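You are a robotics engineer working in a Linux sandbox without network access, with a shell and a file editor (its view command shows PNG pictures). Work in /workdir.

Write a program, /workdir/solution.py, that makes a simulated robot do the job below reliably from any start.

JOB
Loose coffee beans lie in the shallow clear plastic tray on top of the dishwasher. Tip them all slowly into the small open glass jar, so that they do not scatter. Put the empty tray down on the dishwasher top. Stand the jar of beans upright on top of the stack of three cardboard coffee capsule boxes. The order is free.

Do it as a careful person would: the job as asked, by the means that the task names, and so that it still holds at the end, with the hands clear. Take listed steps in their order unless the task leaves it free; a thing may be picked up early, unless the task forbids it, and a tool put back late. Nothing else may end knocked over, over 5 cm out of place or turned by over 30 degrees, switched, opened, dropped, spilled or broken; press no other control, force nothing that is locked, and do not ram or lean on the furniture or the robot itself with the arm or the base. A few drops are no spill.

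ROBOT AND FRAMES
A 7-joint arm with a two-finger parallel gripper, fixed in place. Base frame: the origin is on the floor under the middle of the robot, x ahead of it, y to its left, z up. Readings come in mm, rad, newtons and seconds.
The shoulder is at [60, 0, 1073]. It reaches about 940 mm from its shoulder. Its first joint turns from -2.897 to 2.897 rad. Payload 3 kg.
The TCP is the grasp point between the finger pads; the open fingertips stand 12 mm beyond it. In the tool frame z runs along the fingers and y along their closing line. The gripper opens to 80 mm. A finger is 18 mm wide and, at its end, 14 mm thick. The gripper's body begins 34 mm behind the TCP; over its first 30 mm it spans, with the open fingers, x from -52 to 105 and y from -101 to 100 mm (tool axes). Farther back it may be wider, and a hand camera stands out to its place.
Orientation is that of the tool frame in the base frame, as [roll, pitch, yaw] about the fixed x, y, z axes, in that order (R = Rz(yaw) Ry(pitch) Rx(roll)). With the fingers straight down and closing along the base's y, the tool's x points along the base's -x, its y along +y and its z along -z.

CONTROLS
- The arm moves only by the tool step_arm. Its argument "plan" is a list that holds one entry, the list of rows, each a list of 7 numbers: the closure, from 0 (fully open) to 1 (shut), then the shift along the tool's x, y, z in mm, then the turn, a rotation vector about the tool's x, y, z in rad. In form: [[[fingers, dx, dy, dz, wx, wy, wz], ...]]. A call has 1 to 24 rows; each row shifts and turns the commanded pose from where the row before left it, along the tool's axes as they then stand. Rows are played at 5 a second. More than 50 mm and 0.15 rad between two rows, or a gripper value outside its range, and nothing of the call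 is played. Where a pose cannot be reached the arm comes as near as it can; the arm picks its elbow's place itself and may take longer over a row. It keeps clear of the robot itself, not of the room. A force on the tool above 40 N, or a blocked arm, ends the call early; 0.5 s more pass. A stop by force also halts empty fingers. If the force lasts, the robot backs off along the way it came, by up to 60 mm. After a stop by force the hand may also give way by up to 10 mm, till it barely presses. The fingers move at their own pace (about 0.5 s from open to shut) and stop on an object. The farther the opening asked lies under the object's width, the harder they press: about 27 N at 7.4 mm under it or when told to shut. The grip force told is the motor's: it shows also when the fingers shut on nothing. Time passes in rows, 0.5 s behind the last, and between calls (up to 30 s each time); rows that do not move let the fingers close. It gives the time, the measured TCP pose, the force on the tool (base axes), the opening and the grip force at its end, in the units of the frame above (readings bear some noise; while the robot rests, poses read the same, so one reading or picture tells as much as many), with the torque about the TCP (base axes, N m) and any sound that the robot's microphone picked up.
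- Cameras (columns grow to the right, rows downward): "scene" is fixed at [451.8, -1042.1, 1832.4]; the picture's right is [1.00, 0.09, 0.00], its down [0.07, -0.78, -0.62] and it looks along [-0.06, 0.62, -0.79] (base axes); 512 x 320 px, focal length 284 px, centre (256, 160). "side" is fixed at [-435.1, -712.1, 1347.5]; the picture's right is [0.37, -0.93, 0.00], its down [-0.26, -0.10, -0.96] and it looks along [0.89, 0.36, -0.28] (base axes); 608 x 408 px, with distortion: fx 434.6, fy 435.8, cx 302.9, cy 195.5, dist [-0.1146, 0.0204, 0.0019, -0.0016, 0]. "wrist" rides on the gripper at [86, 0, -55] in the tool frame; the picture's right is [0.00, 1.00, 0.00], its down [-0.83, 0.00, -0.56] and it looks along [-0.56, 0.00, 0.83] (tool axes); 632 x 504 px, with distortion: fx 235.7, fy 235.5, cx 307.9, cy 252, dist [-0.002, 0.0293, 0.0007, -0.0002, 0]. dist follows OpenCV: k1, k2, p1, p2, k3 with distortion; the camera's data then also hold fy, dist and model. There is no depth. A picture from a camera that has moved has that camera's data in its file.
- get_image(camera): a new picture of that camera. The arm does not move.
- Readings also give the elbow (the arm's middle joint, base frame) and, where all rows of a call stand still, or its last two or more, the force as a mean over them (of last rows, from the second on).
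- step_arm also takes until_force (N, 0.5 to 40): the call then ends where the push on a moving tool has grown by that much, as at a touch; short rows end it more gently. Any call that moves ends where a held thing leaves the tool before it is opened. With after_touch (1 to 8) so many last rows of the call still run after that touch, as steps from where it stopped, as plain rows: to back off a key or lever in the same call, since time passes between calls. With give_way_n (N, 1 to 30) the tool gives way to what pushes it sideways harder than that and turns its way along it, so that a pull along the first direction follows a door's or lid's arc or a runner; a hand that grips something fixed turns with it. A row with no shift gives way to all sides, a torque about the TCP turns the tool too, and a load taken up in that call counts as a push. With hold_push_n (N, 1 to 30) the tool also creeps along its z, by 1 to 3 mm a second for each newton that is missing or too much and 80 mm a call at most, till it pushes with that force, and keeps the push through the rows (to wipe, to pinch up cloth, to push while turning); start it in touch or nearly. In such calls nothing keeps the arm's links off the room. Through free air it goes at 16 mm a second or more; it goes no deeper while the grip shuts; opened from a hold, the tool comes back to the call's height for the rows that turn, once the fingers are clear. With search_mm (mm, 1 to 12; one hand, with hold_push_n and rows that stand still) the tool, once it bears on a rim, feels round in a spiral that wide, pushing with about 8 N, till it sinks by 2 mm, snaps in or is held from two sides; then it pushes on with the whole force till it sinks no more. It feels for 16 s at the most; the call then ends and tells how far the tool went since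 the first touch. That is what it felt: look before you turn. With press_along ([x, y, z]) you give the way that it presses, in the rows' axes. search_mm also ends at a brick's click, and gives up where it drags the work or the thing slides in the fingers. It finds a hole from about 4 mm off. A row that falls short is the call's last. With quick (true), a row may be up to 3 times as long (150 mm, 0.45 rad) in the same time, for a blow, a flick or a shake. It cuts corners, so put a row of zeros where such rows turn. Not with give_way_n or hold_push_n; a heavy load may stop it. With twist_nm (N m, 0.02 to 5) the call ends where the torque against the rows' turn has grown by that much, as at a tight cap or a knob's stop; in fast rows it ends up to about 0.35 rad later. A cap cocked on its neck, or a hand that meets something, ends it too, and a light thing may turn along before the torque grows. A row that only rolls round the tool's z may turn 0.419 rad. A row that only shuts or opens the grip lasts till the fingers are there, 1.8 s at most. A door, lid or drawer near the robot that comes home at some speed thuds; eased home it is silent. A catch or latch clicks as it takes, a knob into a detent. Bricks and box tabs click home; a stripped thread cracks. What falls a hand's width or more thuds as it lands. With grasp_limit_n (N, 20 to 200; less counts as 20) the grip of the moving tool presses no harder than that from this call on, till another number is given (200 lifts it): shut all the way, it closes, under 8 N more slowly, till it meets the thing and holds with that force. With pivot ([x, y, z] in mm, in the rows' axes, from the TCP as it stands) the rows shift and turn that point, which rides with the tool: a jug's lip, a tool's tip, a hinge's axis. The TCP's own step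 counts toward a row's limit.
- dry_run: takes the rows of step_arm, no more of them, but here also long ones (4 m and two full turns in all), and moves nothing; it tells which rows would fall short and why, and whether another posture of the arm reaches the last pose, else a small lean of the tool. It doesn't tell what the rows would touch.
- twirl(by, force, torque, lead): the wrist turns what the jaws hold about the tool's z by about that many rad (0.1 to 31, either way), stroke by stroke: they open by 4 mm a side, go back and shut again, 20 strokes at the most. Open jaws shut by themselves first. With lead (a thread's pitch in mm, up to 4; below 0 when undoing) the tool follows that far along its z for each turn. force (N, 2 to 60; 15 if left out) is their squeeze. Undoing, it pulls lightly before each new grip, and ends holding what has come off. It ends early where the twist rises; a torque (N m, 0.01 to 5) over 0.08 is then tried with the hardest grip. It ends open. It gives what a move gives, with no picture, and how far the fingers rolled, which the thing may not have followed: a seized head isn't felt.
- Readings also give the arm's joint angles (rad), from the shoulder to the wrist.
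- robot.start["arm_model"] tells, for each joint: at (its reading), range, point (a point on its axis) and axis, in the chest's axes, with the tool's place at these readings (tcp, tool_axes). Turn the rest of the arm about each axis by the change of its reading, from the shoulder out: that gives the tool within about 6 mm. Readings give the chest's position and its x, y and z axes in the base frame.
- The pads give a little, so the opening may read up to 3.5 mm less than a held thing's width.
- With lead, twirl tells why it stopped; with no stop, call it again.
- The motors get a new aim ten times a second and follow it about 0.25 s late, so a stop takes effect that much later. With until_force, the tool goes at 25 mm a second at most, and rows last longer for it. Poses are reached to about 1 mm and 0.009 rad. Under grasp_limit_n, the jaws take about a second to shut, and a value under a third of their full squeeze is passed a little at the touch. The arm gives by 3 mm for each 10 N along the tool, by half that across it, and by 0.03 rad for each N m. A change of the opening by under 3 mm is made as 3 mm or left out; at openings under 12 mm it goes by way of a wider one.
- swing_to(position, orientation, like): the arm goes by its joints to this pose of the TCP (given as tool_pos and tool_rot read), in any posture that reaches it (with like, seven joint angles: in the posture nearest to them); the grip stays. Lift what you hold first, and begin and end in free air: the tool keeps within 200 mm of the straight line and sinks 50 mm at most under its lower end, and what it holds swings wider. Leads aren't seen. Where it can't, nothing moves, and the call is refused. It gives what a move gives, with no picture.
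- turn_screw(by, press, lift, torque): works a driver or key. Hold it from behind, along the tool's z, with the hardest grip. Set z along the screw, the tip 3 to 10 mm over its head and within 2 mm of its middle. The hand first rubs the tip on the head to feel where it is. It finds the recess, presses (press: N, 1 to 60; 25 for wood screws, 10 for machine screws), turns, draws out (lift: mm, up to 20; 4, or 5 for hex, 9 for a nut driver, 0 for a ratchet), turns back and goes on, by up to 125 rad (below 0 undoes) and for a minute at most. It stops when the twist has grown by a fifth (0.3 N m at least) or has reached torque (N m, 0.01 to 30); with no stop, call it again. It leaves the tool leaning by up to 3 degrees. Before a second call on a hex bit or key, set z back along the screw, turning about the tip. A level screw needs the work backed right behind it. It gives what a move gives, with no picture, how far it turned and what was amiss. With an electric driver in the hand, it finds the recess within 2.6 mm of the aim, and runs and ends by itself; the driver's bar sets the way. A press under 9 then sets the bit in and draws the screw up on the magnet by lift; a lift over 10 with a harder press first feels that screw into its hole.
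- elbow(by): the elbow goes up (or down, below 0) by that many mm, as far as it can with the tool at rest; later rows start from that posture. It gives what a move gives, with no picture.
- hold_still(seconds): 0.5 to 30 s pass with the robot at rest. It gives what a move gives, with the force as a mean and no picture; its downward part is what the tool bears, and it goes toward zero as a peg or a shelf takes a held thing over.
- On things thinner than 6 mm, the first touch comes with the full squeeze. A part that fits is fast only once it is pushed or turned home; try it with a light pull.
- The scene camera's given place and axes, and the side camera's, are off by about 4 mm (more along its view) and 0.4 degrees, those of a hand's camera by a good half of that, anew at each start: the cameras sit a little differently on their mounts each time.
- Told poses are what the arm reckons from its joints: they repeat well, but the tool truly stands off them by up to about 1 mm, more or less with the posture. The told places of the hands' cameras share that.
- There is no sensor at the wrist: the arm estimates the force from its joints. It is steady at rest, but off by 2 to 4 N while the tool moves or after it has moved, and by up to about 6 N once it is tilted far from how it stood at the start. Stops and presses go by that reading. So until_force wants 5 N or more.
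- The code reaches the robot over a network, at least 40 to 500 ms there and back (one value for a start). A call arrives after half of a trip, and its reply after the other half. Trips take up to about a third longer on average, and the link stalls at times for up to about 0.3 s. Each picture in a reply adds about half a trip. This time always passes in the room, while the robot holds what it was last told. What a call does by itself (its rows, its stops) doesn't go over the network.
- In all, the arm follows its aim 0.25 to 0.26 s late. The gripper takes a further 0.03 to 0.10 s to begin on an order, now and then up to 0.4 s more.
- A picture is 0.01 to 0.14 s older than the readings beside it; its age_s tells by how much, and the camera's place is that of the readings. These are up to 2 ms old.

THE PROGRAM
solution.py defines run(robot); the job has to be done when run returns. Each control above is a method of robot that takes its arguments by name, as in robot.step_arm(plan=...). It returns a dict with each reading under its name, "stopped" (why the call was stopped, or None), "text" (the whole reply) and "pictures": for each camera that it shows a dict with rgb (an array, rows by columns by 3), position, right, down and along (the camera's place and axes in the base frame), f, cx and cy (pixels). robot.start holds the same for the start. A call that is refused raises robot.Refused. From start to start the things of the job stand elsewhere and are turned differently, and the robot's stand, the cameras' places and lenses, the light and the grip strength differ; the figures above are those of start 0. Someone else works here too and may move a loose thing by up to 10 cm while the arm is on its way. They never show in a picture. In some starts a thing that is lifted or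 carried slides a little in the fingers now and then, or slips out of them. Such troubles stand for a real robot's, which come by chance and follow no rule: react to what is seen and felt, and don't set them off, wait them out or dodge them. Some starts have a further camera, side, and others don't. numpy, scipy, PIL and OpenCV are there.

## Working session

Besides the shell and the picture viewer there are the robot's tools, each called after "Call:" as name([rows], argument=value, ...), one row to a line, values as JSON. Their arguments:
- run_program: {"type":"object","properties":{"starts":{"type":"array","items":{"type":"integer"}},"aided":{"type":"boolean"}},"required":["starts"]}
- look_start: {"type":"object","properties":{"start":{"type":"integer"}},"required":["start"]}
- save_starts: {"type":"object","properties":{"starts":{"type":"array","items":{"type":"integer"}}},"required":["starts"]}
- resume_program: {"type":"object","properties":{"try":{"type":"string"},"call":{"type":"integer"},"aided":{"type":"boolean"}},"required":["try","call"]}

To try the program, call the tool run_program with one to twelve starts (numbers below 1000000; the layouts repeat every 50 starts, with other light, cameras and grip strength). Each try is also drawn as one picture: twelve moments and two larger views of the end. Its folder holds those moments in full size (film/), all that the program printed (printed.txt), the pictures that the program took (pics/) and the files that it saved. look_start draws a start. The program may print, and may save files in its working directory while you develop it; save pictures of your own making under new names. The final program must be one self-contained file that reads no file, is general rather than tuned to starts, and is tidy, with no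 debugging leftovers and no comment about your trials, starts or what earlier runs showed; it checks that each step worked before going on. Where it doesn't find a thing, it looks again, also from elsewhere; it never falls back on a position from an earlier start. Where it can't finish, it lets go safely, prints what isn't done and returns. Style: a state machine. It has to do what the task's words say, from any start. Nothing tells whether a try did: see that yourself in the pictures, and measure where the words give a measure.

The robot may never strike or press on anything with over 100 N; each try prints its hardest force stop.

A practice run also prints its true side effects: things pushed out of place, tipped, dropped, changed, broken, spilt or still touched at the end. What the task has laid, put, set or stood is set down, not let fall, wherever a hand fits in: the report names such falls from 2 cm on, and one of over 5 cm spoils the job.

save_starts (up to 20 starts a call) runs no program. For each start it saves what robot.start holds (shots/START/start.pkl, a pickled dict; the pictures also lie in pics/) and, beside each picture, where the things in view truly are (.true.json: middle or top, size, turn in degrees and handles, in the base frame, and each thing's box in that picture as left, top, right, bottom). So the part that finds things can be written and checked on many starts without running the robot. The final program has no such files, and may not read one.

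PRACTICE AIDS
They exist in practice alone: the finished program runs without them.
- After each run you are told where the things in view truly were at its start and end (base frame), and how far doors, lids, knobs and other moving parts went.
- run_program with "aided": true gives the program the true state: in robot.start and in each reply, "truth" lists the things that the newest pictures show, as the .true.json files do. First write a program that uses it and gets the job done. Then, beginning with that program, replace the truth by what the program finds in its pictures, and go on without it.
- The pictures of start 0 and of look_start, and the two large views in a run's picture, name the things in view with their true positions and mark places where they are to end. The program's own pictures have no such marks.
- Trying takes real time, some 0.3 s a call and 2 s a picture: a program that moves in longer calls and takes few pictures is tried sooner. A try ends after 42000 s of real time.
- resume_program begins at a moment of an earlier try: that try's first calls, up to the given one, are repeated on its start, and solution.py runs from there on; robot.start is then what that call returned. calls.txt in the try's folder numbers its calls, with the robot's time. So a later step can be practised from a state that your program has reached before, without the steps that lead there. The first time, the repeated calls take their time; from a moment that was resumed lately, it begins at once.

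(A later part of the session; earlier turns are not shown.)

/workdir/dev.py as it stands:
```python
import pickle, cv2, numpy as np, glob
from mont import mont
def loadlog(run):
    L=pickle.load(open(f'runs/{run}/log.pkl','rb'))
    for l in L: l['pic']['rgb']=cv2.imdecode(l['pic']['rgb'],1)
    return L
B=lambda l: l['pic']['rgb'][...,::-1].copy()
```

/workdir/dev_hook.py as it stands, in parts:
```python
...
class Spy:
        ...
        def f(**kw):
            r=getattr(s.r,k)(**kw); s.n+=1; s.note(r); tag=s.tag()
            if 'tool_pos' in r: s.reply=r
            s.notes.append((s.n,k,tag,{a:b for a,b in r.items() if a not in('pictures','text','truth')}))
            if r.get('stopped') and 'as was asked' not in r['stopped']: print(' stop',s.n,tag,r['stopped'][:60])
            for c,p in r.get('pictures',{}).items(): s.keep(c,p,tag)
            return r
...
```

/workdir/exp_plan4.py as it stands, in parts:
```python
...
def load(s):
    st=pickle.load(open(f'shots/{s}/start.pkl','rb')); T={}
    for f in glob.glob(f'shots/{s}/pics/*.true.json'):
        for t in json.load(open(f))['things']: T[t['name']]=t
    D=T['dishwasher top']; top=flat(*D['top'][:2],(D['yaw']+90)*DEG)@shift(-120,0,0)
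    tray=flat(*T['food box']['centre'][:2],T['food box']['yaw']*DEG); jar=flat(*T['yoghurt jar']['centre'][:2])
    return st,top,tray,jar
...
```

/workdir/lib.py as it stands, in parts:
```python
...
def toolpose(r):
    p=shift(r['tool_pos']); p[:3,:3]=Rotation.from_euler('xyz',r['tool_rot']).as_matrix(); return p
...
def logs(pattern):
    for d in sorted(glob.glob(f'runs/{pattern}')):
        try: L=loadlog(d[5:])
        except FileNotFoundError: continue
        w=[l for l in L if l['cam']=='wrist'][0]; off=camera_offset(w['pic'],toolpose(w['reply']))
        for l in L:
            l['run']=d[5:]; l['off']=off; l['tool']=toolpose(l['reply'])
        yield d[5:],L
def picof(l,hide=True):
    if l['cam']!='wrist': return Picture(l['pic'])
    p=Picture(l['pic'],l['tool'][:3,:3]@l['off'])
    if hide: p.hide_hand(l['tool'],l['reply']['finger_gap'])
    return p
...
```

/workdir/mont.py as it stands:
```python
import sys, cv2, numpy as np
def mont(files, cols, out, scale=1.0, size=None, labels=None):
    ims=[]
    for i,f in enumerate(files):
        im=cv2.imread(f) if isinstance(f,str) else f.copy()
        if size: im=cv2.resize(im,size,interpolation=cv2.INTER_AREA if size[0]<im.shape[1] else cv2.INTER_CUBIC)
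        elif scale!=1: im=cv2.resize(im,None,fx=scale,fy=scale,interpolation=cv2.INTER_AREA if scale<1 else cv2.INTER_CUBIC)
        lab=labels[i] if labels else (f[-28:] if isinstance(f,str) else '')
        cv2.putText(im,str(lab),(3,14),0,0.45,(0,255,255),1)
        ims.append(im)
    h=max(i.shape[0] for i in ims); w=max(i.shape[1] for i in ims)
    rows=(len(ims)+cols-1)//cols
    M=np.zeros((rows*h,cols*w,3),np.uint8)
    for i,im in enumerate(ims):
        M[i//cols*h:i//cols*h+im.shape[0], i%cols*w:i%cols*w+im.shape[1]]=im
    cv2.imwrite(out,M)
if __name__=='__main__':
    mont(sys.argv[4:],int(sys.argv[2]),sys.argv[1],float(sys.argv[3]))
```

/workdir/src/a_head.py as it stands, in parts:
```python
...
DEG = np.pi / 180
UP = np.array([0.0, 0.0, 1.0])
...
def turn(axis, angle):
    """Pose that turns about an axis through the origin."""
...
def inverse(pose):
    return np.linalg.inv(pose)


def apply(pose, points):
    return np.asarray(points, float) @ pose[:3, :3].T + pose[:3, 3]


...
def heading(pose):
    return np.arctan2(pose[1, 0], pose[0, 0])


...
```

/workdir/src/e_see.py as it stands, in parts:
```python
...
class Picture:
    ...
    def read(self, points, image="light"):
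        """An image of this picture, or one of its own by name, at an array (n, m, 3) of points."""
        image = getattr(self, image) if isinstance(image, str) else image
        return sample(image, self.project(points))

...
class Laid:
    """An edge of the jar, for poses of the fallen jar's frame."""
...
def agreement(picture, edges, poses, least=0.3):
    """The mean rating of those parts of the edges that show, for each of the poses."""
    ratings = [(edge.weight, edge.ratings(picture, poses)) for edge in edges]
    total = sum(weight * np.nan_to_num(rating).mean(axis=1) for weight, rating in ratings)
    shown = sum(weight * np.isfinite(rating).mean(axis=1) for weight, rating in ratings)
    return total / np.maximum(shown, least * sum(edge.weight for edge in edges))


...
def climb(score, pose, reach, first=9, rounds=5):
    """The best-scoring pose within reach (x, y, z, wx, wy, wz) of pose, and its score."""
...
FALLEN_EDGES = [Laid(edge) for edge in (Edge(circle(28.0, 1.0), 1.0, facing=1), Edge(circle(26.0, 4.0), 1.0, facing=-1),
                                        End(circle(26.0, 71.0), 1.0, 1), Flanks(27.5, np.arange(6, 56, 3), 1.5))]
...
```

Call:
run_program(starts=[81,82,83,84,85,86,87,88,89,90], aided=true)

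```text
start 81: the program ran to its end; ended at 814 s after 438 calls; force stops 0; side effects: yoghurt jar tipped; picture: runs/027_start81/film.png
truly, at the start (base frame, mm): food box middle [242.0, -508.0, 880.0], turned 0.0 degrees; yoghurt jar middle [191.0, -396.0, 885.0], turned 3.0 degrees; dishwasher top top [285.0, -490.0, 850.0], turned -90.0 degrees; sealed box of medium roast capsules middle [688.0, -267.0, 1072.0], turned -90.0 degrees; capsule lid middle [500.0, -492.0, 1099.0], turned to -0.0 degrees (shut 0.0, open 85.0); coffee machine power button middle [615.0, -475.0, 1098.0], slid to -0.0 (shut 0.0, open 3.0); coffee machine espresso button middle [611.0, -506.0, 1098.0], slid to -0.0 (shut 0.0, open 3.0); coffee machine lungo button middle [607.0, -537.0, 1098.0], slid to -0.0 (shut 0.0, open 3.0)
truly, at the end (base frame, mm): food box middle [298.0, -661.0, 880.0], turned -120.0 degrees; yoghurt jar middle [370.0, -407.0, 879.0], turned -30.0 degrees; dishwasher top top [285.0, -490.0, 850.0], turned -90.0 degrees; sealed box of medium roast capsules middle [688.0, -267.0, 1072.0], turned -90.0 degrees; capsule lid middle [500.0, -492.0, 1099.0], turned to -0.0 degrees (shut 0.0, open 85.0); coffee machine middle [569.0, -501.0, 973.0], turned -97.0 degrees; coffee machine power button middle [615.0, -475.0, 1098.0], slid to -0.0 (shut 0.0, open 3.0); sealed box of mild roast capsules middle [688.0, -269.0, 983.0], turned -89.0 degrees; coffee machine espresso button middle [611.0, -506.0, 1098.0], slid to -0.0 (shut 0.0, open 3.0); sealed box of dark roast capsules middle [688.0, -267.0, 894.0], turned -89.0 degrees; coffee machine lungo button middle [607.0, -537.0, 1098.0], slid to -0.0 (shut 0.0, open 3.0); kettle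 switch middle [452.0, -607.0, 888.0], turned to 0.0 degrees (shut 0.0, open 14.0); coffee machine water tank middle [684.0, -515.0, 977.0], turned -90.0 degrees; water tank lid middle [684.0, -515.0, 1093.0], turned -90.0 degrees; dishwasher start button middle [163.0, -318.0, 792.0], slid to -0.0 (shut 0.0, open 3.0); coffee machine cord middle [744.0, -315.0, 913.0]
truly, parts that move: capsule lid turns from 0 (shut) to 85 (open) degrees: -0 at the start, -0 to -0 on the way, -0 at the end; coffee machine power button slides from 0 (shut) to 3 (open) mm: -0 at the start, -0 to -0 on the way, -0 at the end; coffee machine espresso button slides from 0 (shut) to 3 (open) mm: -0 at the start, -0 to -0 on the way, -0 at the end; coffee machine lungo button slides from 0 (shut) to 3 (open) mm: -0 at the start, -0 to -0 on the way, -0 at the end; kettle lid turns from 0 (shut) to 82 (open) degrees: -0 at the start, -0 to -0 on the way, -0 at the end; kettle switch turns from 0 (shut) to 14 (open) degrees: 0 at the start, 0 to 0 on the way, 0 at the end; dishwasher start button slides from 0 (shut) to 3 (open) mm: -0 at the start, -0 to -0 on the way, -0 at the end; dishwasher programme dial turns from 0 (shut) to 120 (open) degrees: 0 at the start, 0 to 0 on the way, 0 at the end
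stack_jar: the jar slid in the fingers
 stop 114 stack_jar/carry/advance stopped in row 10: the held thing left the tool; the command
stack_jar: the jar slipped out of the fingers
 ? 149 survey/confirm False 0.46 13.6
 fallen 157 find_fallen_jar 0.83 [-1. -0.] 91
plan_righting: there is no way to take the fallen jar
 fallen 212 find_fallen_jar 0.80 [-1. -0.] 91
plan_righting: there is no way to take the fallen jar
 fallen 263 find_fallen_jar 0.78 [ 1. -2.] 91
plan_righting: there is no way to take the fallen jar
 fallen 318 find_fallen_jar 0.79 [ 1. -2.] 91
plan_righting: there is no way to take the fallen jar
 ? 367 survey/confirm False 0.49 12.9
 fallen 375 find_fallen_jar 0.79 [-1. -0.] 91
plan_righting: there is no way to take the fallen jar
 ? 420 survey/confirm False 0.47 13.3
 fallen 428 find_fallen_jar 0.78 [ 1. -2.] 91
plan_righting: there is no way to take the fallen jar
not done: the jar is not on the stack

start 82: the program ran to its end; ended at 216 s after 122 calls; force stops 0; side effects: none; picture: runs/027_start82/film.png
truly, at the start (base frame, mm): food box middle [746.0, 323.0, 880.0], turned -161.0 degrees; yoghurt jar middle [344.0, 384.0, 885.0], turned 123.0 degrees; dishwasher top top [540.0, 335.0, 850.0], turned 0.0 degrees; sealed box of medium roast capsules middle [317.0, 738.0, 1072.0], turned 0.0 degrees
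truly, at the end (base frame, mm): food box middle [565.0, 324.0, 880.0], turned -152.0 degrees; yoghurt jar middle [317.0, 722.0, 1152.0], turned 122.0 degrees; dishwasher top top [540.0, 335.0, 850.0], turned 0.0 degrees; sealed box of medium roast capsules middle [317.0, 739.0, 1072.0], turned 0.0 degrees; kettle switch middle [657.0, 502.0, 888.0], turned to 0.0 degrees (shut 0.0, open 14.0); capsule lid middle [542.0, 550.0, 1099.0], turned to -0.0 degrees (shut 0.0, open 85.0); kettle lid middle [736.0, 573.0, 1074.0], turned to -0.0 degrees (shut 0.0, open 82.0); glass kettle middle [711.0, 551.0, 973.0], turned -138.0 degrees; coffee machine middle [551.0, 619.0, 973.0], turned -7.0 degrees; kettle base middle [738.0, 575.0, 861.0], turned -138.0 degrees; dishwasher programme dial middle [318.0, 206.0, 790.0], turned to 0.0 degrees (shut 0.0, open 120.0); water tank lid middle [565.0, 734.0, 1093.0], turned 0.0 degrees; coffee machine water tank middle [565.0, 734.0, 977.0], turned 0.0 degrees
truly, parts that move: capsule lid turns from 0 (shut) to 85 (open) degrees: -0 at the start, -0 to -0 on the way, -0 at the end; kettle lid turns from 0 (shut) to 82 (open) degrees: -0 at the start, -0 to -0 on the way, -0 at the end; coffee machine lungo button slides from 0 (shut) to 3 (open) mm: -0 at the start, -0 to -0 on the way, -0 at the end; coffee machine espresso button slides from 0 (shut) to 3 (open) mm: -0 at the start, -0 to -0 on the way, -0 at the end; coffee machine power button slides from 0 (shut) to 3 (open) mm: -0 at the start, -0 to -0 on the way, -0 at the end; kettle switch turns from 0 (shut) to 14 (open) degrees: 0 at the start, 0 to 0 on the way, 0 at the end; dishwasher programme dial turns from 0 (shut) to 120 (open) degrees: 0 at the start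, 0 to 0 on the way, 0 at the end; dishwasher door turns from 0 (shut) to 88 (open) degrees: 0 at the start, 0 to 0 on the way, 0 at the end
 ? 22 fetch_tray/pick_up True 0.75 4.1
 ?held 64 put_tray_down/carry/advance/check_grip 0.70 5.8 [0.7  0.51 9.82]
 ?held 101 stack_jar/carry/advance/check_grip 0.72 5.2 [0.72 0.61 8.45]
 ?held 103 stack_jar/carry/advance/check_grip 0.76 5.3 [0.76 0.58 6.4 ]

start 83: the program ran to its end; ended at 259 s after 142 calls; force stops 0; side effects: none; picture: runs/027_start83/film.png
truly, at the start (base frame, mm): food box middle [289.0, -719.0, 880.0], turned -52.0 degrees; yoghurt jar middle [318.0, -370.0, 885.0], turned 10.0 degrees; dishwasher top top [335.0, -540.0, 850.0], turned -90.0 degrees; sealed box of medium roast capsules middle [738.0, -317.0, 1072.0], turned -90.0 degrees; capsule lid middle [550.0, -542.0, 1099.0], turned to -0.0 degrees (shut 0.0, open 85.0)
truly, at the end (base frame, mm): food box middle [318.0, -641.0, 880.0], turned -121.0 degrees; yoghurt jar middle [720.0, -317.0, 1152.0], turned 9.0 degrees; dishwasher top top [335.0, -540.0, 850.0], turned -90.0 degrees; sealed box of medium roast capsules middle [738.0, -317.0, 1072.0], turned -90.0 degrees; kettle switch middle [502.0, -657.0, 888.0], turned to 0.0 degrees (shut 0.0, open 14.0); capsule lid middle [550.0, -542.0, 1099.0], turned to -0.0 degrees (shut 0.0, open 85.0); kettle lid middle [573.0, -736.0, 1074.0], turned to -0.0 degrees (shut 0.0, open 82.0); glass kettle middle [551.0, -711.0, 973.0], turned 132.0 degrees; coffee machine middle [619.0, -551.0, 973.0], turned -97.0 degrees; kettle base middle [575.0, -738.0, 861.0], turned 132.0 degrees; coffee machine lungo button middle [657.0, -587.0, 1098.0], slid to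 -0.0 (shut 0.0, open 3.0); coffee machine espresso button middle [661.0, -556.0, 1098.0], slid to -0.0 (shut 0.0, open 3.0); coffee machine power button middle [665.0, -525.0, 1098.0], slid to -0.0 (shut 0.0, open 3.0); dishwasher programme dial middle [206.0, -318.0, 790.0], turned to 0.0 degrees (shut 0.0, open 120.0); water tank lid middle [734.0, -565.0, 1093.0], turned -90.0 degrees; coffee machine water tank middle [734.0, -565.0, 977.0], turned -90.0 degrees
truly, parts that move: capsule lid turns from 0 (shut) to 85 (open) degrees: -0 at the start, -0 to -0 on the way, -0 at the end; coffee machine power button slides from 0 (shut) to 3 (open) mm: -0 at the start, -0 to -0 on the way, -0 at the end; coffee machine espresso button slides from 0 (shut) to 3 (open) mm: -0 at the start, -0 to -0 on the way, -0 at the end; coffee machine lungo button slides from 0 (shut) to 3 (open) mm: -0 at the start, -0 to -0 on the way, -0 at the end; kettle lid turns from 0 (shut) to 82 (open) degrees: -0 at the start, -0 to -0 on the way, -0 at the end; kettle switch turns from 0 (shut) to 14 (open) degrees: 0 at the start, 0 to 0 on the way, 0 at the end; dishwasher programme dial turns from 0 (shut) to 120 (open) degrees: 0 at the start, 0 to 0 on the way, 0 at the end; dishwasher door turns from 0 (shut) to 88 (open) degrees: 0 at the start, 0 to 0 on the way, 0 at the end
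 ?held 24 fetch_tray/pick_up/advance/check_grip 0.52 8.8 [ 0.27  0.52 20.58]
fetch_tray: the tray slid in the fingers
 ?held 26 let_go/set_down/check_grip 0.48 9.3 [0.48 0.39 8.21]

start 84: the program ran to its end; ended at 237 s after 135 calls; force stops 0; side effects: none; picture: runs/027_start84/film.png
truly, at the start (base frame, mm): food box middle [257.0, -580.0, 880.0], turned 63.0 degrees; yoghurt jar middle [374.0, -279.0, 885.0], turned -69.0 degrees; dishwasher top top [285.0, -540.0, 850.0], turned -90.0 degrees; sealed box of medium roast capsules middle [688.0, -317.0, 1072.0], turned -90.0 degrees
truly, at the end (base frame, mm): food box middle [269.0, -493.0, 880.0], turned 91.0 degrees; yoghurt jar middle [672.0, -319.0, 1152.0], turned -72.0 degrees; dishwasher top top [285.0, -540.0, 850.0], turned -90.0 degrees; sealed box of medium roast capsules middle [689.0, -318.0, 1072.0], turned -90.0 degrees; kettle switch middle [452.0, -657.0, 888.0], turned to 0.0 degrees (shut 0.0, open 14.0); capsule lid middle [500.0, -542.0, 1099.0], turned to -0.0 degrees (shut 0.0, open 85.0); kettle lid middle [523.0, -736.0, 1074.0], turned to -0.0 degrees (shut 0.0, open 82.0); glass kettle middle [501.0, -711.0, 973.0], turned 132.0 degrees; coffee machine middle [569.0, -551.0, 973.0], turned -97.0 degrees; kettle base middle [525.0, -738.0, 861.0], turned 132.0 degrees; dishwasher start button middle [163.0, -368.0, 792.0], slid to -0.0 (shut 0.0, open 3.0); dishwasher programme dial middle [156.0, -318.0, 790.0], turned to 0.0 degrees (shut 0.0, open 120.0); water tank lid middle [684.0, -565.0, 1093.0], turned -90.0 degrees; coffee machine water tank middle [684.0, -565.0, 977.0], turned -90.0 degrees
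truly, parts that move: capsule lid turns from 0 (shut) to 85 (open) degrees: -0 at the start, -0 to -0 on the way, -0 at the end; coffee machine espresso button slides from 0 (shut) to 3 (open) mm: -0 at the start, -0 to -0 on the way, -0 at the end; coffee machine power button slides from 0 (shut) to 3 (open) mm: -0 at the start, -0 to -0 on the way, -0 at the end; coffee machine lungo button slides from 0 (shut) to 3 (open) mm: -0 at the start, -0 to -0 on the way, -0 at the end; kettle lid turns from 0 (shut) to 82 (open) degrees: -0 at the start, -0 to -0 on the way, -0 at the end; kettle switch turns from 0 (shut) to 14 (open) degrees: 0 at the start, 0 to 0 on the way, 0 at the end; dishwasher start button slides from 0 (shut) to 3 (open) mm: -0 at the start, -0 to -0 on the way, -0 at the end; dishwasher programme dial turns from 0 (shut) to 120 (open) degrees: 0 at the start, 0 to 0 on the way, 0 at the end
stack_jar: nothing bears the jar

start 85: the program ran to its end; ended at 269 s after 157 calls; force stops 0; side effects: none; picture: runs/027_start85/film.png
truly, at the start (base frame, mm): food box middle [298.0, -672.0, 880.0], turned -23.0 degrees; yoghurt jar middle [415.0, -457.0, 885.0], turned 99.0 degrees; dishwasher top top [335.0, -590.0, 850.0], turned -90.0 degrees; sealed box of medium roast capsules middle [738.0, -367.0, 1072.0], turned -90.0 degrees
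truly, at the end (base frame, mm): food box middle [320.0, -692.0, 880.0], turned 31.0 degrees; yoghurt jar middle [721.0, -367.0, 1152.0], turned 99.0 degrees; dishwasher top top [335.0, -590.0, 850.0], turned -90.0 degrees; sealed box of medium roast capsules middle [738.0, -367.0, 1072.0], turned -90.0 degrees; kettle switch middle [502.0, -707.0, 888.0], turned to 0.0 degrees (shut 0.0, open 14.0); capsule lid middle [550.0, -592.0, 1099.0], turned to -0.0 degrees (shut 0.0, open 85.0); kettle lid middle [573.0, -786.0, 1074.0], turned to -0.0 degrees (shut 0.0, open 82.0); glass kettle middle [551.0, -761.0, 973.0], turned 132.0 degrees; coffee machine middle [619.0, -601.0, 973.0], turned -97.0 degrees; kettle base middle [575.0, -788.0, 861.0], turned 132.0 degrees; dishwasher programme dial middle [206.0, -368.0, 790.0], turned to 0.0 degrees (shut 0.0, open 120.0); water tank lid middle [734.0, -615.0, 1093.0], turned -90.0 degrees; coffee machine water tank middle [734.0, -615.0, 977.0], turned -90.0 degrees
truly, parts that move: capsule lid turns from 0 (shut) to 85 (open) degrees: -0 at the start, -0 to -0 on the way, -0 at the end; coffee machine espresso button slides from 0 (shut) to 3 (open) mm: -0 at the start, -0 to -0 on the way, -0 at the end; coffee machine power button slides from 0 (shut) to 3 (open) mm: -0 at the start, -0 to -0 on the way, -0 at the end; coffee machine lungo button slides from 0 (shut) to 3 (open) mm: -0 at the start, -0 to -0 on the way, -0 at the end; kettle lid turns from 0 (shut) to 82 (open) degrees: -0 at the start, -0 to -0 on the way, -0 at the end; kettle switch turns from 0 (shut) to 14 (open) degrees: 0 at the start, 0 to 0 on the way, 0 at the end; dishwasher programme dial turns from 0 (shut) to 120 (open) degrees: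 0 at the start, 0 to 0 on the way, 0 at the end; dishwasher door turns from 0 (shut) to 88 (open) degrees: 0 at the start, 0 to 0 on the way, 0 at the end
move_jar: the jar slid in the fingers
 ?held 90 pour110/advance/check_grip 0.44 6.7 [ 0.44  0.4  19.65]
 ?held 92 pour116/advance/check_grip 0.40 5.7 [0.4  0.4  6.81]
 ?held 94 pour124/advance/check_grip 0.40 5.1 [0.4  0.45 5.97]

start 86: the program ran to its end; ended at 223 s after 119 calls; force stops 0; side effects: none; picture: runs/027_start86/film.png
truly, at the start (base frame, mm): food box middle [305.0, -737.0, 880.0], turned 106.0 degrees; yoghurt jar middle [276.0, -279.0, 885.0], turned 161.0 degrees; dishwasher top top [335.0, -540.0, 850.0], turned -90.0 degrees; sealed box of medium roast capsules middle [738.0, -317.0, 1072.0], turned -90.0 degrees
truly, at the end (base frame, mm): food box middle [347.0, -569.0, 880.0], turned 60.0 degrees; yoghurt jar middle [721.0, -318.0, 1152.0], turned 160.0 degrees; dishwasher top top [335.0, -540.0, 850.0], turned -90.0 degrees; sealed box of medium roast capsules middle [739.0, -317.0, 1072.0], turned -90.0 degrees; kettle switch middle [502.0, -657.0, 888.0], turned to 0.0 degrees (shut 0.0, open 14.0); capsule lid middle [550.0, -542.0, 1099.0], turned to -0.0 degrees (shut 0.0, open 85.0); kettle lid middle [572.0, -736.0, 1074.0], turned to -0.0 degrees (shut 0.0, open 82.0); glass kettle middle [551.0, -711.0, 973.0], turned 132.0 degrees; coffee machine middle [619.0, -551.0, 973.0], turned -97.0 degrees; kettle base middle [575.0, -738.0, 861.0], turned 132.0 degrees; coffee machine lungo button middle [657.0, -587.0, 1098.0], slid to -0.0 (shut 0.0, open 3.0); coffee machine espresso button middle [661.0, -556.0, 1098.0], slid to -0.0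 (shut 0.0, open 3.0); coffee machine power button middle [665.0, -526.0, 1098.0], slid to -0.0 (shut 0.0, open 3.0); dishwasher programme dial middle [206.0, -318.0, 790.0], turned to 0.0 degrees (shut 0.0, open 120.0); water tank lid middle [734.0, -566.0, 1093.0], turned -90.0 degrees; coffee machine water tank middle [734.0, -566.0, 977.0], turned -90.0 degrees
truly, parts that move: capsule lid turns from 0 (shut) to 85 (open) degrees: -0 at the start, -0 to -0 on the way, -0 at the end; coffee machine power button slides from 0 (shut) to 3 (open) mm: -0 at the start, -0 to -0 on the way, -0 at the end; coffee machine espresso button slides from 0 (shut) to 3 (open) mm: -0 at the start, -0 to -0 on the way, -0 at the end; coffee machine lungo button slides from 0 (shut) to 3 (open) mm: -0 at the start, -0 to -0 on the way, -0 at the end; kettle lid turns from 0 (shut) to 82 (open) degrees: -0 at the start, -0 to -0 on the way, -0 at the end; kettle switch turns from 0 (shut) to 14 (open) degrees: 0 at the start, 0 to 0 on the way, 0 at the end; dishwasher programme dial turns from 0 (shut) to 120 (open) degrees: 0 at the start, 0 to 0 on the way, 0 at the end; dishwasher door turns from 0 (shut) to 88 (open) degrees: 0 at the start, 0 to 0 on the way, 0 at the end

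start 87: the program ran to its end; ended at 298 s after 175 calls; force stops 0; side effects: none; picture: runs/027_start87/film.png
truly, at the start (base frame, mm): food box middle [343.0, -625.0, 880.0], turned 76.0 degrees; yoghurt jar middle [338.0, -371.0, 885.0], turned 14.0 degrees; dishwasher top top [335.0, -540.0, 850.0], turned -90.0 degrees; sealed box of medium roast capsules middle [738.0, -317.0, 1072.0], turned -90.0 degrees; tap spout middle [702.0, 225.0, 1122.0], turned to 0.0 degrees (shut 0.0, open 60.0); coffee machine plug middle [845.0, -299.0, 1121.0], turned -90.0 degrees
truly, at the end (base frame, mm): food box middle [320.0, -638.0, 880.0], turned 60.0 degrees; yoghurt jar middle [719.0, -317.0, 1152.0], turned 25.0 degrees; dishwasher top top [335.0, -540.0, 850.0], turned -90.0 degrees; sealed box of medium roast capsules middle [738.0, -317.0, 1072.0], turned -90.0 degrees; kettle switch middle [502.0, -657.0, 888.0], turned to 0.0 degrees (shut 0.0, open 14.0); capsule lid middle [550.0, -542.0, 1099.0], turned to -0.0 degrees (shut 0.0, open 85.0); kettle lid middle [572.0, -736.0, 1074.0], turned to -0.0 degrees (shut 0.0, open 82.0); glass kettle middle [551.0, -711.0, 973.0], turned 132.0 degrees; coffee machine middle [619.0, -551.0, 973.0], turned -97.0 degrees; kettle base middle [575.0, -738.0, 861.0], turned 132.0 degrees; coffee machine power button middle [665.0, -526.0, 1098.0], slid to -0.0 (shut 0.0, open 3.0); dishwasher programme dial middle [206.0, -318.0, 790.0], turned to 0.0 degrees (shut 0.0, open 120.0); water tank lid middle [734.0, -566.0, 1093.0], turned -90.0 degrees; coffee machine water tank middle [734.0, -566.0, 977.0], turned -90.0 degrees
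truly, parts that move: tap spout turns from 0 (shut) to 60 (open) degrees: 0 at the start, 0 to 0 on the way, 0 at the end; capsule lid turns from 0 (shut) to 85 (open) degrees: -0 at the start, -0 to -0 on the way, -0 at the end; coffee machine power button slides from 0 (shut) to 3 (open) mm: -0 at the start, -0 to -0 on the way, -0 at the end; coffee machine espresso button slides from 0 (shut) to 3 (open) mm: -0 at the start, -0 to -0 on the way, -0 at the end; coffee machine lungo button slides from 0 (shut) to 3 (open) mm: -0 at the start, -0 to -0 on the way, -0 at the end; kettle lid turns from 0 (shut) to 82 (open) degrees: -0 at the start, -0 to -0 on the way, -0 at the end; kettle switch turns from 0 (shut) to 14 (open) degrees: 0 at the start, 0 to 0 on the way, 0 at the end; dishwasher programme dial turns from 0 (shut) to 120 (open) degrees: 0 at the start, 0 to 0 on the way, 0 at the end
 ?held 40 pour104/advance/check_grip 0.38 5.0 [0.38 0.33 9.66]
 ?held 86 pour96/advance/check_grip 0.43 5.6 [0.43 0.39 6.65]
stack_jar: the jar slid in the fingers

start 88: the program ran to its end; ended at 216 s after 117 calls; force stops 0; side effects: none; picture: runs/027_start88/film.png
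truly, at the start (base frame, mm): food box middle [330.0, -641.0, 880.0], turned 152.0 degrees; yoghurt jar middle [419.0, -306.0, 885.0], turned 27.0 degrees; dishwasher top top [385.0, -540.0, 850.0], turned -90.0 degrees; sealed box of medium roast capsules middle [788.0, -317.0, 1072.0], turned -90.0 degrees
truly, at the end (base frame, mm): food box middle [369.0, -571.0, 880.0], turned -90.0 degrees; yoghurt jar middle [769.0, -318.0, 1152.0], turned 27.0 degrees; dishwasher top top [385.0, -540.0, 850.0], turned -90.0 degrees; sealed box of medium roast capsules middle [789.0, -317.0, 1072.0], turned -90.0 degrees; kettle switch middle [552.0, -657.0, 888.0], turned to 0.0 degrees (shut 0.0, open 14.0); capsule lid middle [600.0, -542.0, 1099.0], turned to -0.0 degrees (shut 0.0, open 85.0); kettle lid middle [622.0, -736.0, 1074.0], turned to -0.0 degrees (shut 0.0, open 82.0); glass kettle middle [601.0, -711.0, 973.0], turned 132.0 degrees; coffee machine middle [669.0, -551.0, 973.0], turned -97.0 degrees; kettle base middle [625.0, -738.0, 861.0], turned 132.0 degrees; dishwasher programme dial middle [256.0, -318.0, 790.0], turned to 0.0 degrees (shut 0.0, open 120.0); water tank lid middle [784.0, -566.0, 1093.0], turned -90.0 degrees; coffee machine water tank middle [784.0, -566.0, 977.0], turned -90.0 degrees
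truly, parts that move: capsule lid turns from 0 (shut) to 85 (open) degrees: -0 at the start, -0 to -0 on the way, -0 at the end; coffee machine power button slides from 0 (shut) to 3 (open) mm: -0 at the start, -0 to -0 on the way, -0 at the end; coffee machine espresso button slides from 0 (shut) to 3 (open) mm: -0 at the start, -0 to -0 on the way, -0 at the end; coffee machine lungo button slides from 0 (shut) to 3 (open) mm: -0 at the start, -0 to -0 on the way, -0 at the end; kettle lid turns from 0 (shut) to 82 (open) degrees: -0 at the start, -0 to -0 on the way, -0 at the end; kettle switch turns from 0 (shut) to 14 (open) degrees: 0 at the start, 0 to 0 on the way, 0 at the end; dishwasher programme dial turns from 0 (shut) to 120 (open) degrees: 0 at the start, 0 to 0 on the way, 0 at the end; dishwasher door turns from 0 (shut) to 88 (open) degrees: 0 at the start, 0 to 0 on the way, 0 at the end

start 89: the program ran to its end; ended at 199 s after 120 calls; force stops 0; side effects: none; picture: runs/027_start89/film.png
truly, at the start (base frame, mm): food box middle [220.0, -561.0, 880.0], turned -98.0 degrees; yoghurt jar middle [269.0, -339.0, 885.0], turned 132.0 degrees; dishwasher top top [285.0, -540.0, 850.0], turned -90.0 degrees; sealed box of medium roast capsules middle [688.0, -317.0, 1072.0], turned -90.0 degrees; capsule lid middle [500.0, -542.0, 1099.0], turned to -0.0 degrees (shut 0.0, open 85.0); coffee machine power button middle [615.0, -525.0, 1098.0], slid to -0.0 (shut 0.0, open 3.0); coffee machine espresso button middle [611.0, -556.0, 1098.0], slid to -0.0 (shut 0.0, open 3.0); coffee machine lungo button middle [607.0, -587.0, 1098.0], slid to -0.0 (shut 0.0, open 3.0)
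truly, at the end (base frame, mm): food box middle [271.0, -641.0, 880.0], turned -119.0 degrees; yoghurt jar middle [669.0, -318.0, 1152.0], turned 133.0 degrees; dishwasher top top [285.0, -540.0, 850.0], turned -90.0 degrees; sealed box of medium roast capsules middle [688.0, -317.0, 1072.0], turned -90.0 degrees; kettle switch middle [452.0, -657.0, 888.0], turned to 0.0 degrees (shut 0.0, open 14.0); capsule lid middle [500.0, -542.0, 1099.0], turned to -0.0 degrees (shut 0.0, open 85.0); kettle lid middle [523.0, -736.0, 1074.0], turned to -0.0 degrees (shut 0.0, open 82.0); glass kettle middle [501.0, -711.0, 973.0], turned 132.0 degrees; coffee machine middle [569.0, -551.0, 973.0], turned -97.0 degrees; kettle base middle [525.0, -738.0, 861.0], turned 132.0 degrees; coffee machine lungo button middle [607.0, -587.0, 1098.0], slid to -0.0 (shut 0.0, open 3.0); coffee machine espresso button middle [611.0, -556.0, 1098.0], slid to -0.0 (shut 0.0, open 3.0); coffee machine power button middle [615.0, -525.0, 1098.0], slid to -0.0 (shut 0.0, open 3.0); water tank lid middle [684.0, -565.0, 1093.0], turned -90.0 degrees; coffee machine water tank middle [684.0, -565.0, 977.0], turned -90.0 degrees
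truly, parts that move: capsule lid turns from 0 (shut) to 85 (open) degrees: -0 at the start, -0 to -0 on the way, -0 at the end; coffee machine power button slides from 0 (shut) to 3 (open) mm: -0 at the start, -0 to -0 on the way, -0 at the end; coffee machine espresso button slides from 0 (shut) to 3 (open) mm: -0 at the start, -0 to -0 on the way, -0 at the end; coffee machine lungo button slides from 0 (shut) to 3 (open) mm: -0 at the start, -0 to -0 on the way, -0 at the end; kettle lid turns from 0 (shut) to 82 (open) degrees: -0 at the start, -0 to -0 on the way, -0 at the end; kettle switch turns from 0 (shut) to 14 (open) degrees: 0 at the start, 0 to 0 on the way, 0 at the end; dishwasher programme dial turns from 0 (shut) to 120 (open) degrees: 0 at the start, 0 to 0 on the way, 0 at the end; dishwasher door turns from 0 (shut) to 88 (open) degrees: 0 at the start, 0 to 0 on the way, 0 at the end

start 90: the program ran to its end; ended at 286 s after 148 calls; force stops 0; side effects: none; picture: runs/027_start90/film.png
truly, at the start (base frame, mm): food box middle [331.0, -520.0, 880.0], turned 110.0 degrees; yoghurt jar middle [444.0, -324.0, 885.0], turned 106.0 degrees; dishwasher top top [385.0, -490.0, 850.0], turned -90.0 degrees; sealed box of medium roast capsules middle [788.0, -267.0, 1072.0], turned -90.0 degrees
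truly, at the end (base frame, mm): food box middle [396.0, -593.0, 880.0], turned 91.0 degrees; yoghurt jar middle [772.0, -267.0, 1152.0], turned 100.0 degrees; dishwasher top top [385.0, -490.0, 850.0], turned -90.0 degrees; sealed box of medium roast capsules middle [788.0, -267.0, 1072.0], turned -90.0 degrees; kettle switch middle [552.0, -607.0, 888.0], turned to 0.0 degrees (shut 0.0, open 14.0); capsule lid middle [600.0, -492.0, 1099.0], turned to -0.0 degrees (shut 0.0, open 85.0); kettle lid middle [622.0, -686.0, 1074.0], turned to -0.0 degrees (shut 0.0, open 82.0); glass kettle middle [601.0, -661.0, 973.0], turned 132.0 degrees; coffee machine middle [669.0, -501.0, 973.0], turned -97.0 degrees; kettle base middle [625.0, -688.0, 861.0], turned 132.0 degrees; water tank lid middle [784.0, -516.0, 1093.0], turned -90.0 degrees; coffee machine water tank middle [784.0, -516.0, 977.0], turned -90.0 degrees
truly, parts that move: capsule lid turns from 0 (shut) to 85 (open) degrees: -0 at the start, -0 to -0 on the way, -0 at the end; kettle lid turns from 0 (shut) to 82 (open) degrees: -0 at the start, -0 to -0 on the way, -0 at the end; kettle switch turns from 0 (shut) to 14 (open) degrees: 0 at the start, 0 to 0 on the way, 0 at the end; coffee machine power button slides from 0 (shut) to 3 (open) mm: -0 at the start, -0 to -0 on the way, -0 at the end; dishwasher programme dial turns from 0 (shut) to 120 (open) degrees: 0 at the start, 0 to 0 on the way, 0 at the end; dishwasher door turns from 0 (shut) to 88 (open) degrees: 0 at the start, 0 to 0 on the way, 0 at the end; coffee machine espresso button slides from 0 (shut) to 3 (open) mm: -0 at the start, -0 to -0 on the way, -0 at the end; coffee machine lungo button slides from 0 (shut) to 3 (open) mm: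 -0 at the start, -0 to -0 on the way, -0 at the end
 ?held 29 fetch_tray/carry/advance/check_grip 0.59 8.2 [ 0.2   0.59 22.98]
fetch_tray: the tray slid in the fingers
 ?held 32 let_go/set_down/check_grip 0.66 7.1 [0.66 0.57 6.44]
```

```bash
cd /workdir && python3 - <<'E'
from lib import *
(_,L),=logs('027_start81'); top=L[-1]['top']
N=pickle.load(open('runs/027_start81/notes.pkl','rb'))
for n,k,tag,r in N:
    if 86<n<=116 and k=='step_arm': print(n,tag[-30:],np.round(apply(inverse(top),r['tool_pos'])),r['finger_gap'],r['grip_force'],r['time_s'],(r['stopped'] or '')[:200],r.get('sound') or '')
for l in L:
    if 90<l['call']<120: t=l['truth']['yoghurt jar']; print(l['call'],np.round(apply(inverse(top),t['centre'])),t['tilt'],end=' | ')
F=[l for l in L if l['places'] and 'fallen jar' in l['places']][-1]; P=inverse(top)@F['places']['fallen jar']; print('\nfallen',P[:2,3],heading(P)/DEG)
pick=lambda c:[l for l in L if l['call']>=c and l['cam']=='wrist'][0]['pic']['rgb'][...,::-1]
ims=[pick(159)]
(_,L),=logs('027_start87')
V=[l for l in L if l['name'].endswith('confirm/view')]; print([l['call'] for l in V])
ims+= [V[2]['pic']['rgb'][...,::-1],V[3]['pic']['rgb'][...,::-1]]
cv2.imwrite('v/a.png',np.hstack(ims))
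(_,L),=logs('027_start84'); top=L[-1]['top']
N=pickle.load(open('runs/027_start84/notes.pkl','rb'))
for n,k,tag,r in N:
    if k=='step_arm' and ('stack_jar/set_down' in tag or 'let_go' in tag): print(n,tag[-30:],np.round(apply(inverse(top),r['tool_pos']),1),r['contact_force'],(r['stopped'] or '')[:60])
E
```

```text
87 stack_jar/pick_up [27. 96. 38.] 80.0 0.1 150.5  
89 stack_jar/pick_up [27. 96. 38.] 57.8 17.1 152.3  
90 stack_jar/pick_up/advance [27. 96. 60.] 57.8 17.4 153.5  
92 stack_jar/carry/advance [150. 150.  60.] 57.8 17.0 156.9  
94 let_go/set_down [150. 148.  60.] 57.8 17.1 158.6 stopped in row 4: the force on the tool changed by as much as was asked; the commanded pose now lies on the row's line, as far along as the tool got 
96 let_go/set_down/release [149. 149.  60.] 79.8 0.1 160.2  
97 let_go/set_down/release [149. 149. 125.] 79.8 0.0 161.8  
99 y/confirm/view/approach/travel [ 118. -112.  192.] 79.8 0.0 167.7  
100 y/confirm/view/approach/travel [ 117. -111.  158.] 79.8 0.0 168.5  
102 y/confirm/view/approach/travel [175. 201. 158.] 79.8 0.1 174.3  
104 stack_jar/pick_up/travel [144. 148. 102.] 79.8 0.1 182.2  
106 stack_jar/pick_up [143. 147. 103.] 79.8 0.1 183.3  
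109 stack_jar/pick_up [142. 148.  38.] 79.8 0.1 186.8  
111 stack_jar/pick_up [142. 148.  38.] 58.4 17.5 188.6  
112 stack_jar/pick_up/advance [143. 148.  60.] 58.4 17.5 189.8  
114 stack_jar/carry/advance [229. 185. 131.] 55.4 0.1 193.0 stopped in row 10: the held thing left the tool; the commanded pose is now the measured one 
115 y/confirm/view/approach/travel [128. -97. 352.] 55.4 0.1 198.8  
116 y/confirm/view/approach/travel [ 118. -110.  159.] 55.4 0.0 200.5  
91 [27. 97. 57.] 0 | 93 [143. 150.  35.] 0 | 95 [143. 149.  35.] 0 | 98 [143. 149.  35.] 0 | 101 [143. 149.  35.] 0 | 103 [143. 149.  35.] 0 | 105 [143. 149.  35.] 0 | 107 [143. 149.  35.] 0 | 110 [143. 149.  35.] 0 | 113 [144. 148.  57.] 0 | 117 [206.  85.  29.] 91 | 119 [206.  85.  29.] 91 | 
fallen [206.86  82.61] 60.5
[11, 13, 60, 62, 108, 110, 136, 138]
86 stack_jar/set_down [505.5 223.9 298.9] [-1.4, 1.1, 6.2] 
87 let_go [229.  186.3 254.1] [-2.4, 2.1, 1.7] 
88 let_go [230.  185.2 132.7] [-1.7, 2.2, 0.9] 
89 let_go/set_down [229.2 184.9  35.9] [-2.0, 3.7, 2.9] stopped in row 24: the force on the tool changed by as much 
91 let_go/set_down/release [229.2 184.9  35.9] [-2.0, 3.7, 2.8] 
92 let_go/set_down/release [228.7 185.1 100.9] [-1.7, 2.3, 0.9] 
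117 stack_jar/set_down [506.5 223.1 302.8] [-1.4, 3.4, 2.7] stopped in row 14: the force on the tool changed by as much 
119 stack_jar/set_down/release [506.4 223.1 302.3] [-0.9, 2.7, 3.4] 
120 stack_jar/set_down/release [506.9 223.5 366.8] [-1.4, 0.9, 0.1] 
```

View /workdir/v/a.png

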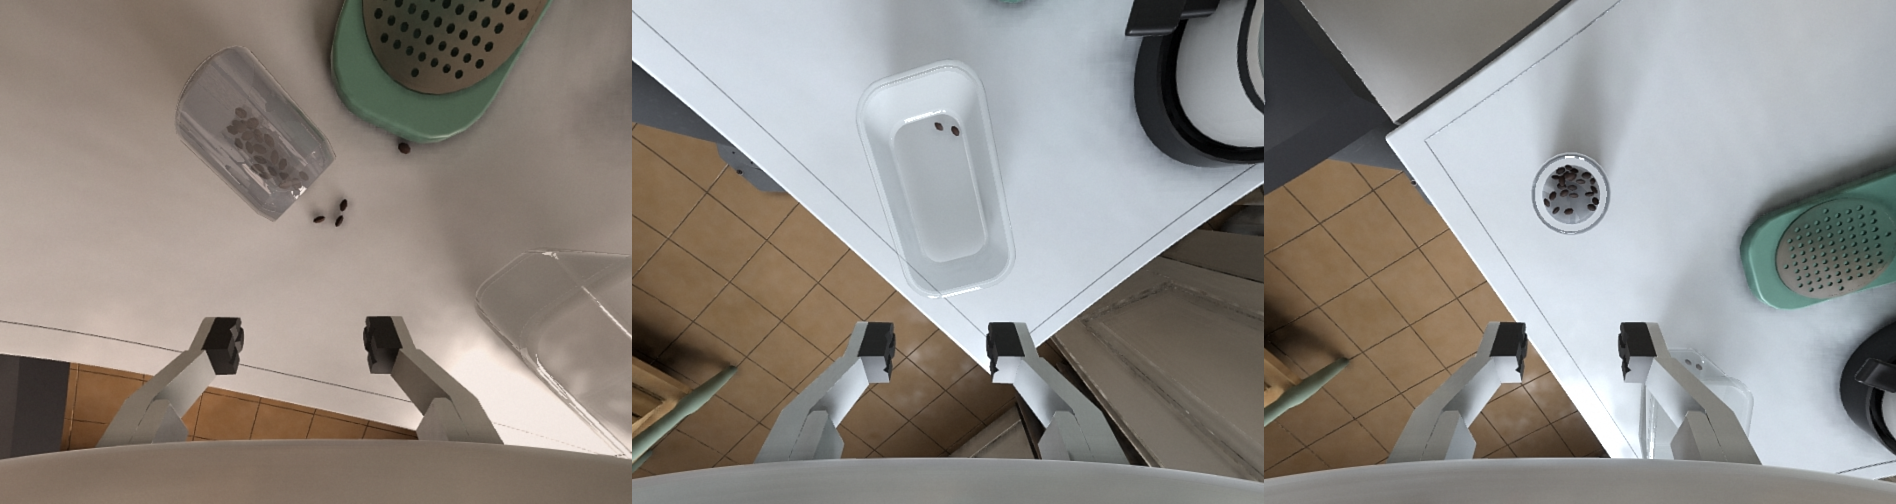

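```bash
cd /workdir && cat > t_flip.py <<'E'
from lib import *
import warnings; warnings.simplefilter('ignore')
def groups():
    out=[]
    runs=[('022_start62',[dict(l,tool=toolpose(l['reply']),off=np.array([1.6,-.7,0])) for l in loadlog('022_start62')])]+list(logs('024*'))+list(logs('027_start81'))+[x for p in EXTRA for x in logs(p)]
    for run,L in runs:
        G=[]
        for l in L:
            if l['cam']=='wrist' and l['name'].endswith('find_fallen_jar/view') and 'fallen jar' in (l['places'] or {}):
                P=l['places']['fallen jar']; p=picof(l); eye=apply(inverse(P),p.pose[:3,3])
                if abs(eye[0])<45: G.append((l,p,P))
            elif G and not l['name'].endswith('find_fallen_jar/view') or (G and 'fallen jar' not in (l['places'] or {})): out.append((run,G)); G=[]
        if G: out.append((run,G))
    return out
EXTRA=[]
def rect(p,P,z=30,img='colour'):
    xs=np.arange(-55,55,.5); ys=np.arange(-42,42,.5)
    return p.read(apply(P,np.stack(np.broadcast_arrays(xs[None],-ys[:,None],float(z)),-1)),img)
if __name__=='__main__':
    rows=[]
    for run,G in groups():
        P=G[0][2]; pics=[g[1] for g in G]
        fits=[climb(lambda poses:np.mean([agreement(p,FALLEN_EDGES,poses) for p in pics],axis=0),P@turn('z',f),(8,8,0,0,0,10*DEG),7,3) for f in(0,np.pi)]
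        b=max(fits,key=lambda f:f[1]); print(run,G[0][0]['call'],'%.0f'%(heading(b[0])/DEG),'%.2f %.2f'%(b[1],abs(fits[0][1]-fits[1][1])))
        pics.sort(key=lambda p:apply(inverse(b[0]),p.pose[:3,3])[0])
        rows.append(np.hstack([np.nan_to_num(np.exp(rect(p,b[0]))-8)[...,::-1] for p in pics[:3]]))
    rows+=[0*rows[0]]*(len(rows)%2); h=len(rows)//2
    cv2.imwrite('v/a.png',np.hstack([np.vstack(rows[:h]),np.vstack(rows[h:])]).clip(0,255).astype(np.uint8))
E
python3 t_flip.py
```

```text
022_start62 62 -123 0.80 0.12
022_start62 147 -117 0.80 0.07
022_start62 236 -120 0.81 0.11
024_start78 136 -130 0.71 0.10
024_start79 127 -153 0.72 0.10
024_start80 175 72 0.79 0.14
027_start81 159 -121 0.72 0.02
027_start81 214 -121 0.75 0.07
027_start81 265 -122 0.74 0.08
027_start81 320 -120 0.75 0.06
027_start81 377 -122 0.72 0.06
027_start81 430 -121 0.76 0.07
```

View /workdir/v/a.png

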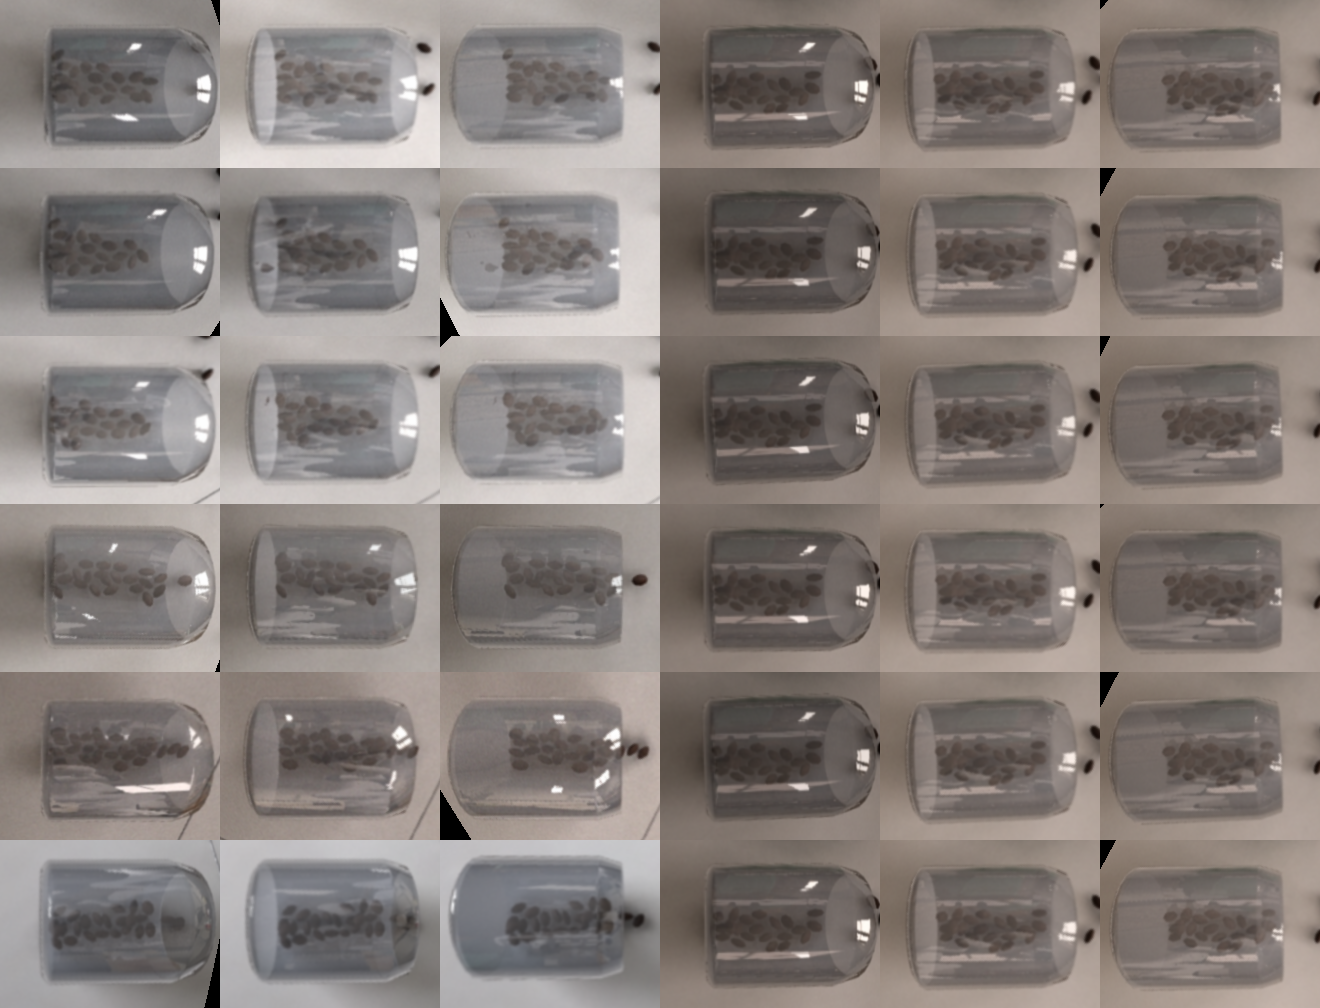

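```bash
cd /workdir && cat > t_flip2.py <<'E'
from t_flip import *
class Fl(Edge):
    def __init__(self, radii, heights, weight):
        self.heights=np.tile(np.arange(*heights,2.0),2); self.radii=np.interp(self.heights,heights,radii); self.taper=np.diff(radii)/np.diff(heights); self.weight=weight
    def course(self, eyes):
        distance = np.hypot(eyes[:, :1], eyes[:, 1:2])
        angles = (np.arctan2(eyes[:, 1:2], eyes[:, :1]) + np.arccos(np.minimum(self.radii / distance, 1)) * np.repeat([1, -1], len(self.heights)//2))
        out=np.stack([np.cos(angles),np.sin(angles),0*angles],-1)
        return out*self.radii[:,None]+self.heights[:,None]*UP, UP+self.taper*out, distance>self.radii
GS=groups(); base=[]
for run,G in GS:
    P=G[0][2]; pics=[g[1] for g in G]
    base.append((pics,max([climb(lambda poses:np.mean([agreement(p,FALLEN_EDGES,poses) for p in pics],axis=0),P@turn('z',f),(8,8,0,0,0,10*DEG),7,3) for f in(0,np.pi)],key=lambda f:f[1])[0]))
def test(name,E):
    m=[];s=[]
    for pics,P in base:
        a,b=[climb(lambda poses:np.mean([agreement(p,E,poses) for p in pics],axis=0),P@turn('z',f),(8,8,0,0,0,10*DEG),7,3)[1] for f in(0,np.pi)]; m.append(a-b); s.append(a)
    print(name,np.round(m,2),'min %.2f score %.2f'%(min(m),np.mean(s)))
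test('now',FALLEN_EDGES)
for r0,r1 in ((28,25),(27,24),(29,26),(26,23)):
    test((r0,r1),FALLEN_EDGES+[Laid(Fl((r0,r1),(62,70),1.5))])
for r in (27.5,29):
    test(('both',r),FALLEN_EDGES+[Laid(Fl((28,25),(62,70),1.5)),Laid(Fl((r,r),(2,10),1.0))])
E
python3 t_flip2.py
```

```text
now [0.11 0.08 0.12 0.1  0.12 0.13 0.03 0.07 0.08 0.06 0.06 0.06] min 0.03 score 0.76
(28, 25) [0.16 0.19 0.2  0.07 0.13 0.18 0.01 0.03 0.   0.08 0.04 0.04] min 0.00 score 0.75
(27, 24) [0.19 0.19 0.2  0.07 0.1  0.21 0.04 0.09 0.08 0.07 0.06 0.07] min 0.04 score 0.73
(29, 26) [0.16 0.1  0.14 0.17 0.07 0.16 0.17 0.11 0.09 0.14 0.17 0.12] min 0.07 score 0.76
(26, 23) [0.17 0.13 0.11 0.07 0.07 0.21 0.05 0.1  0.06 0.06 0.02 0.05] min 0.02 score 0.67
('both', 27.5) [0.17 0.16 0.18 0.13 0.12 0.18 0.03 0.04 0.02 0.07 0.04 0.08] min 0.02 score 0.72
('both', 29) [0.21 0.21 0.25 0.12 0.21 0.19 0.06 0.06 0.04 0.09 0.07 0.09] min 0.04 score 0.74
```

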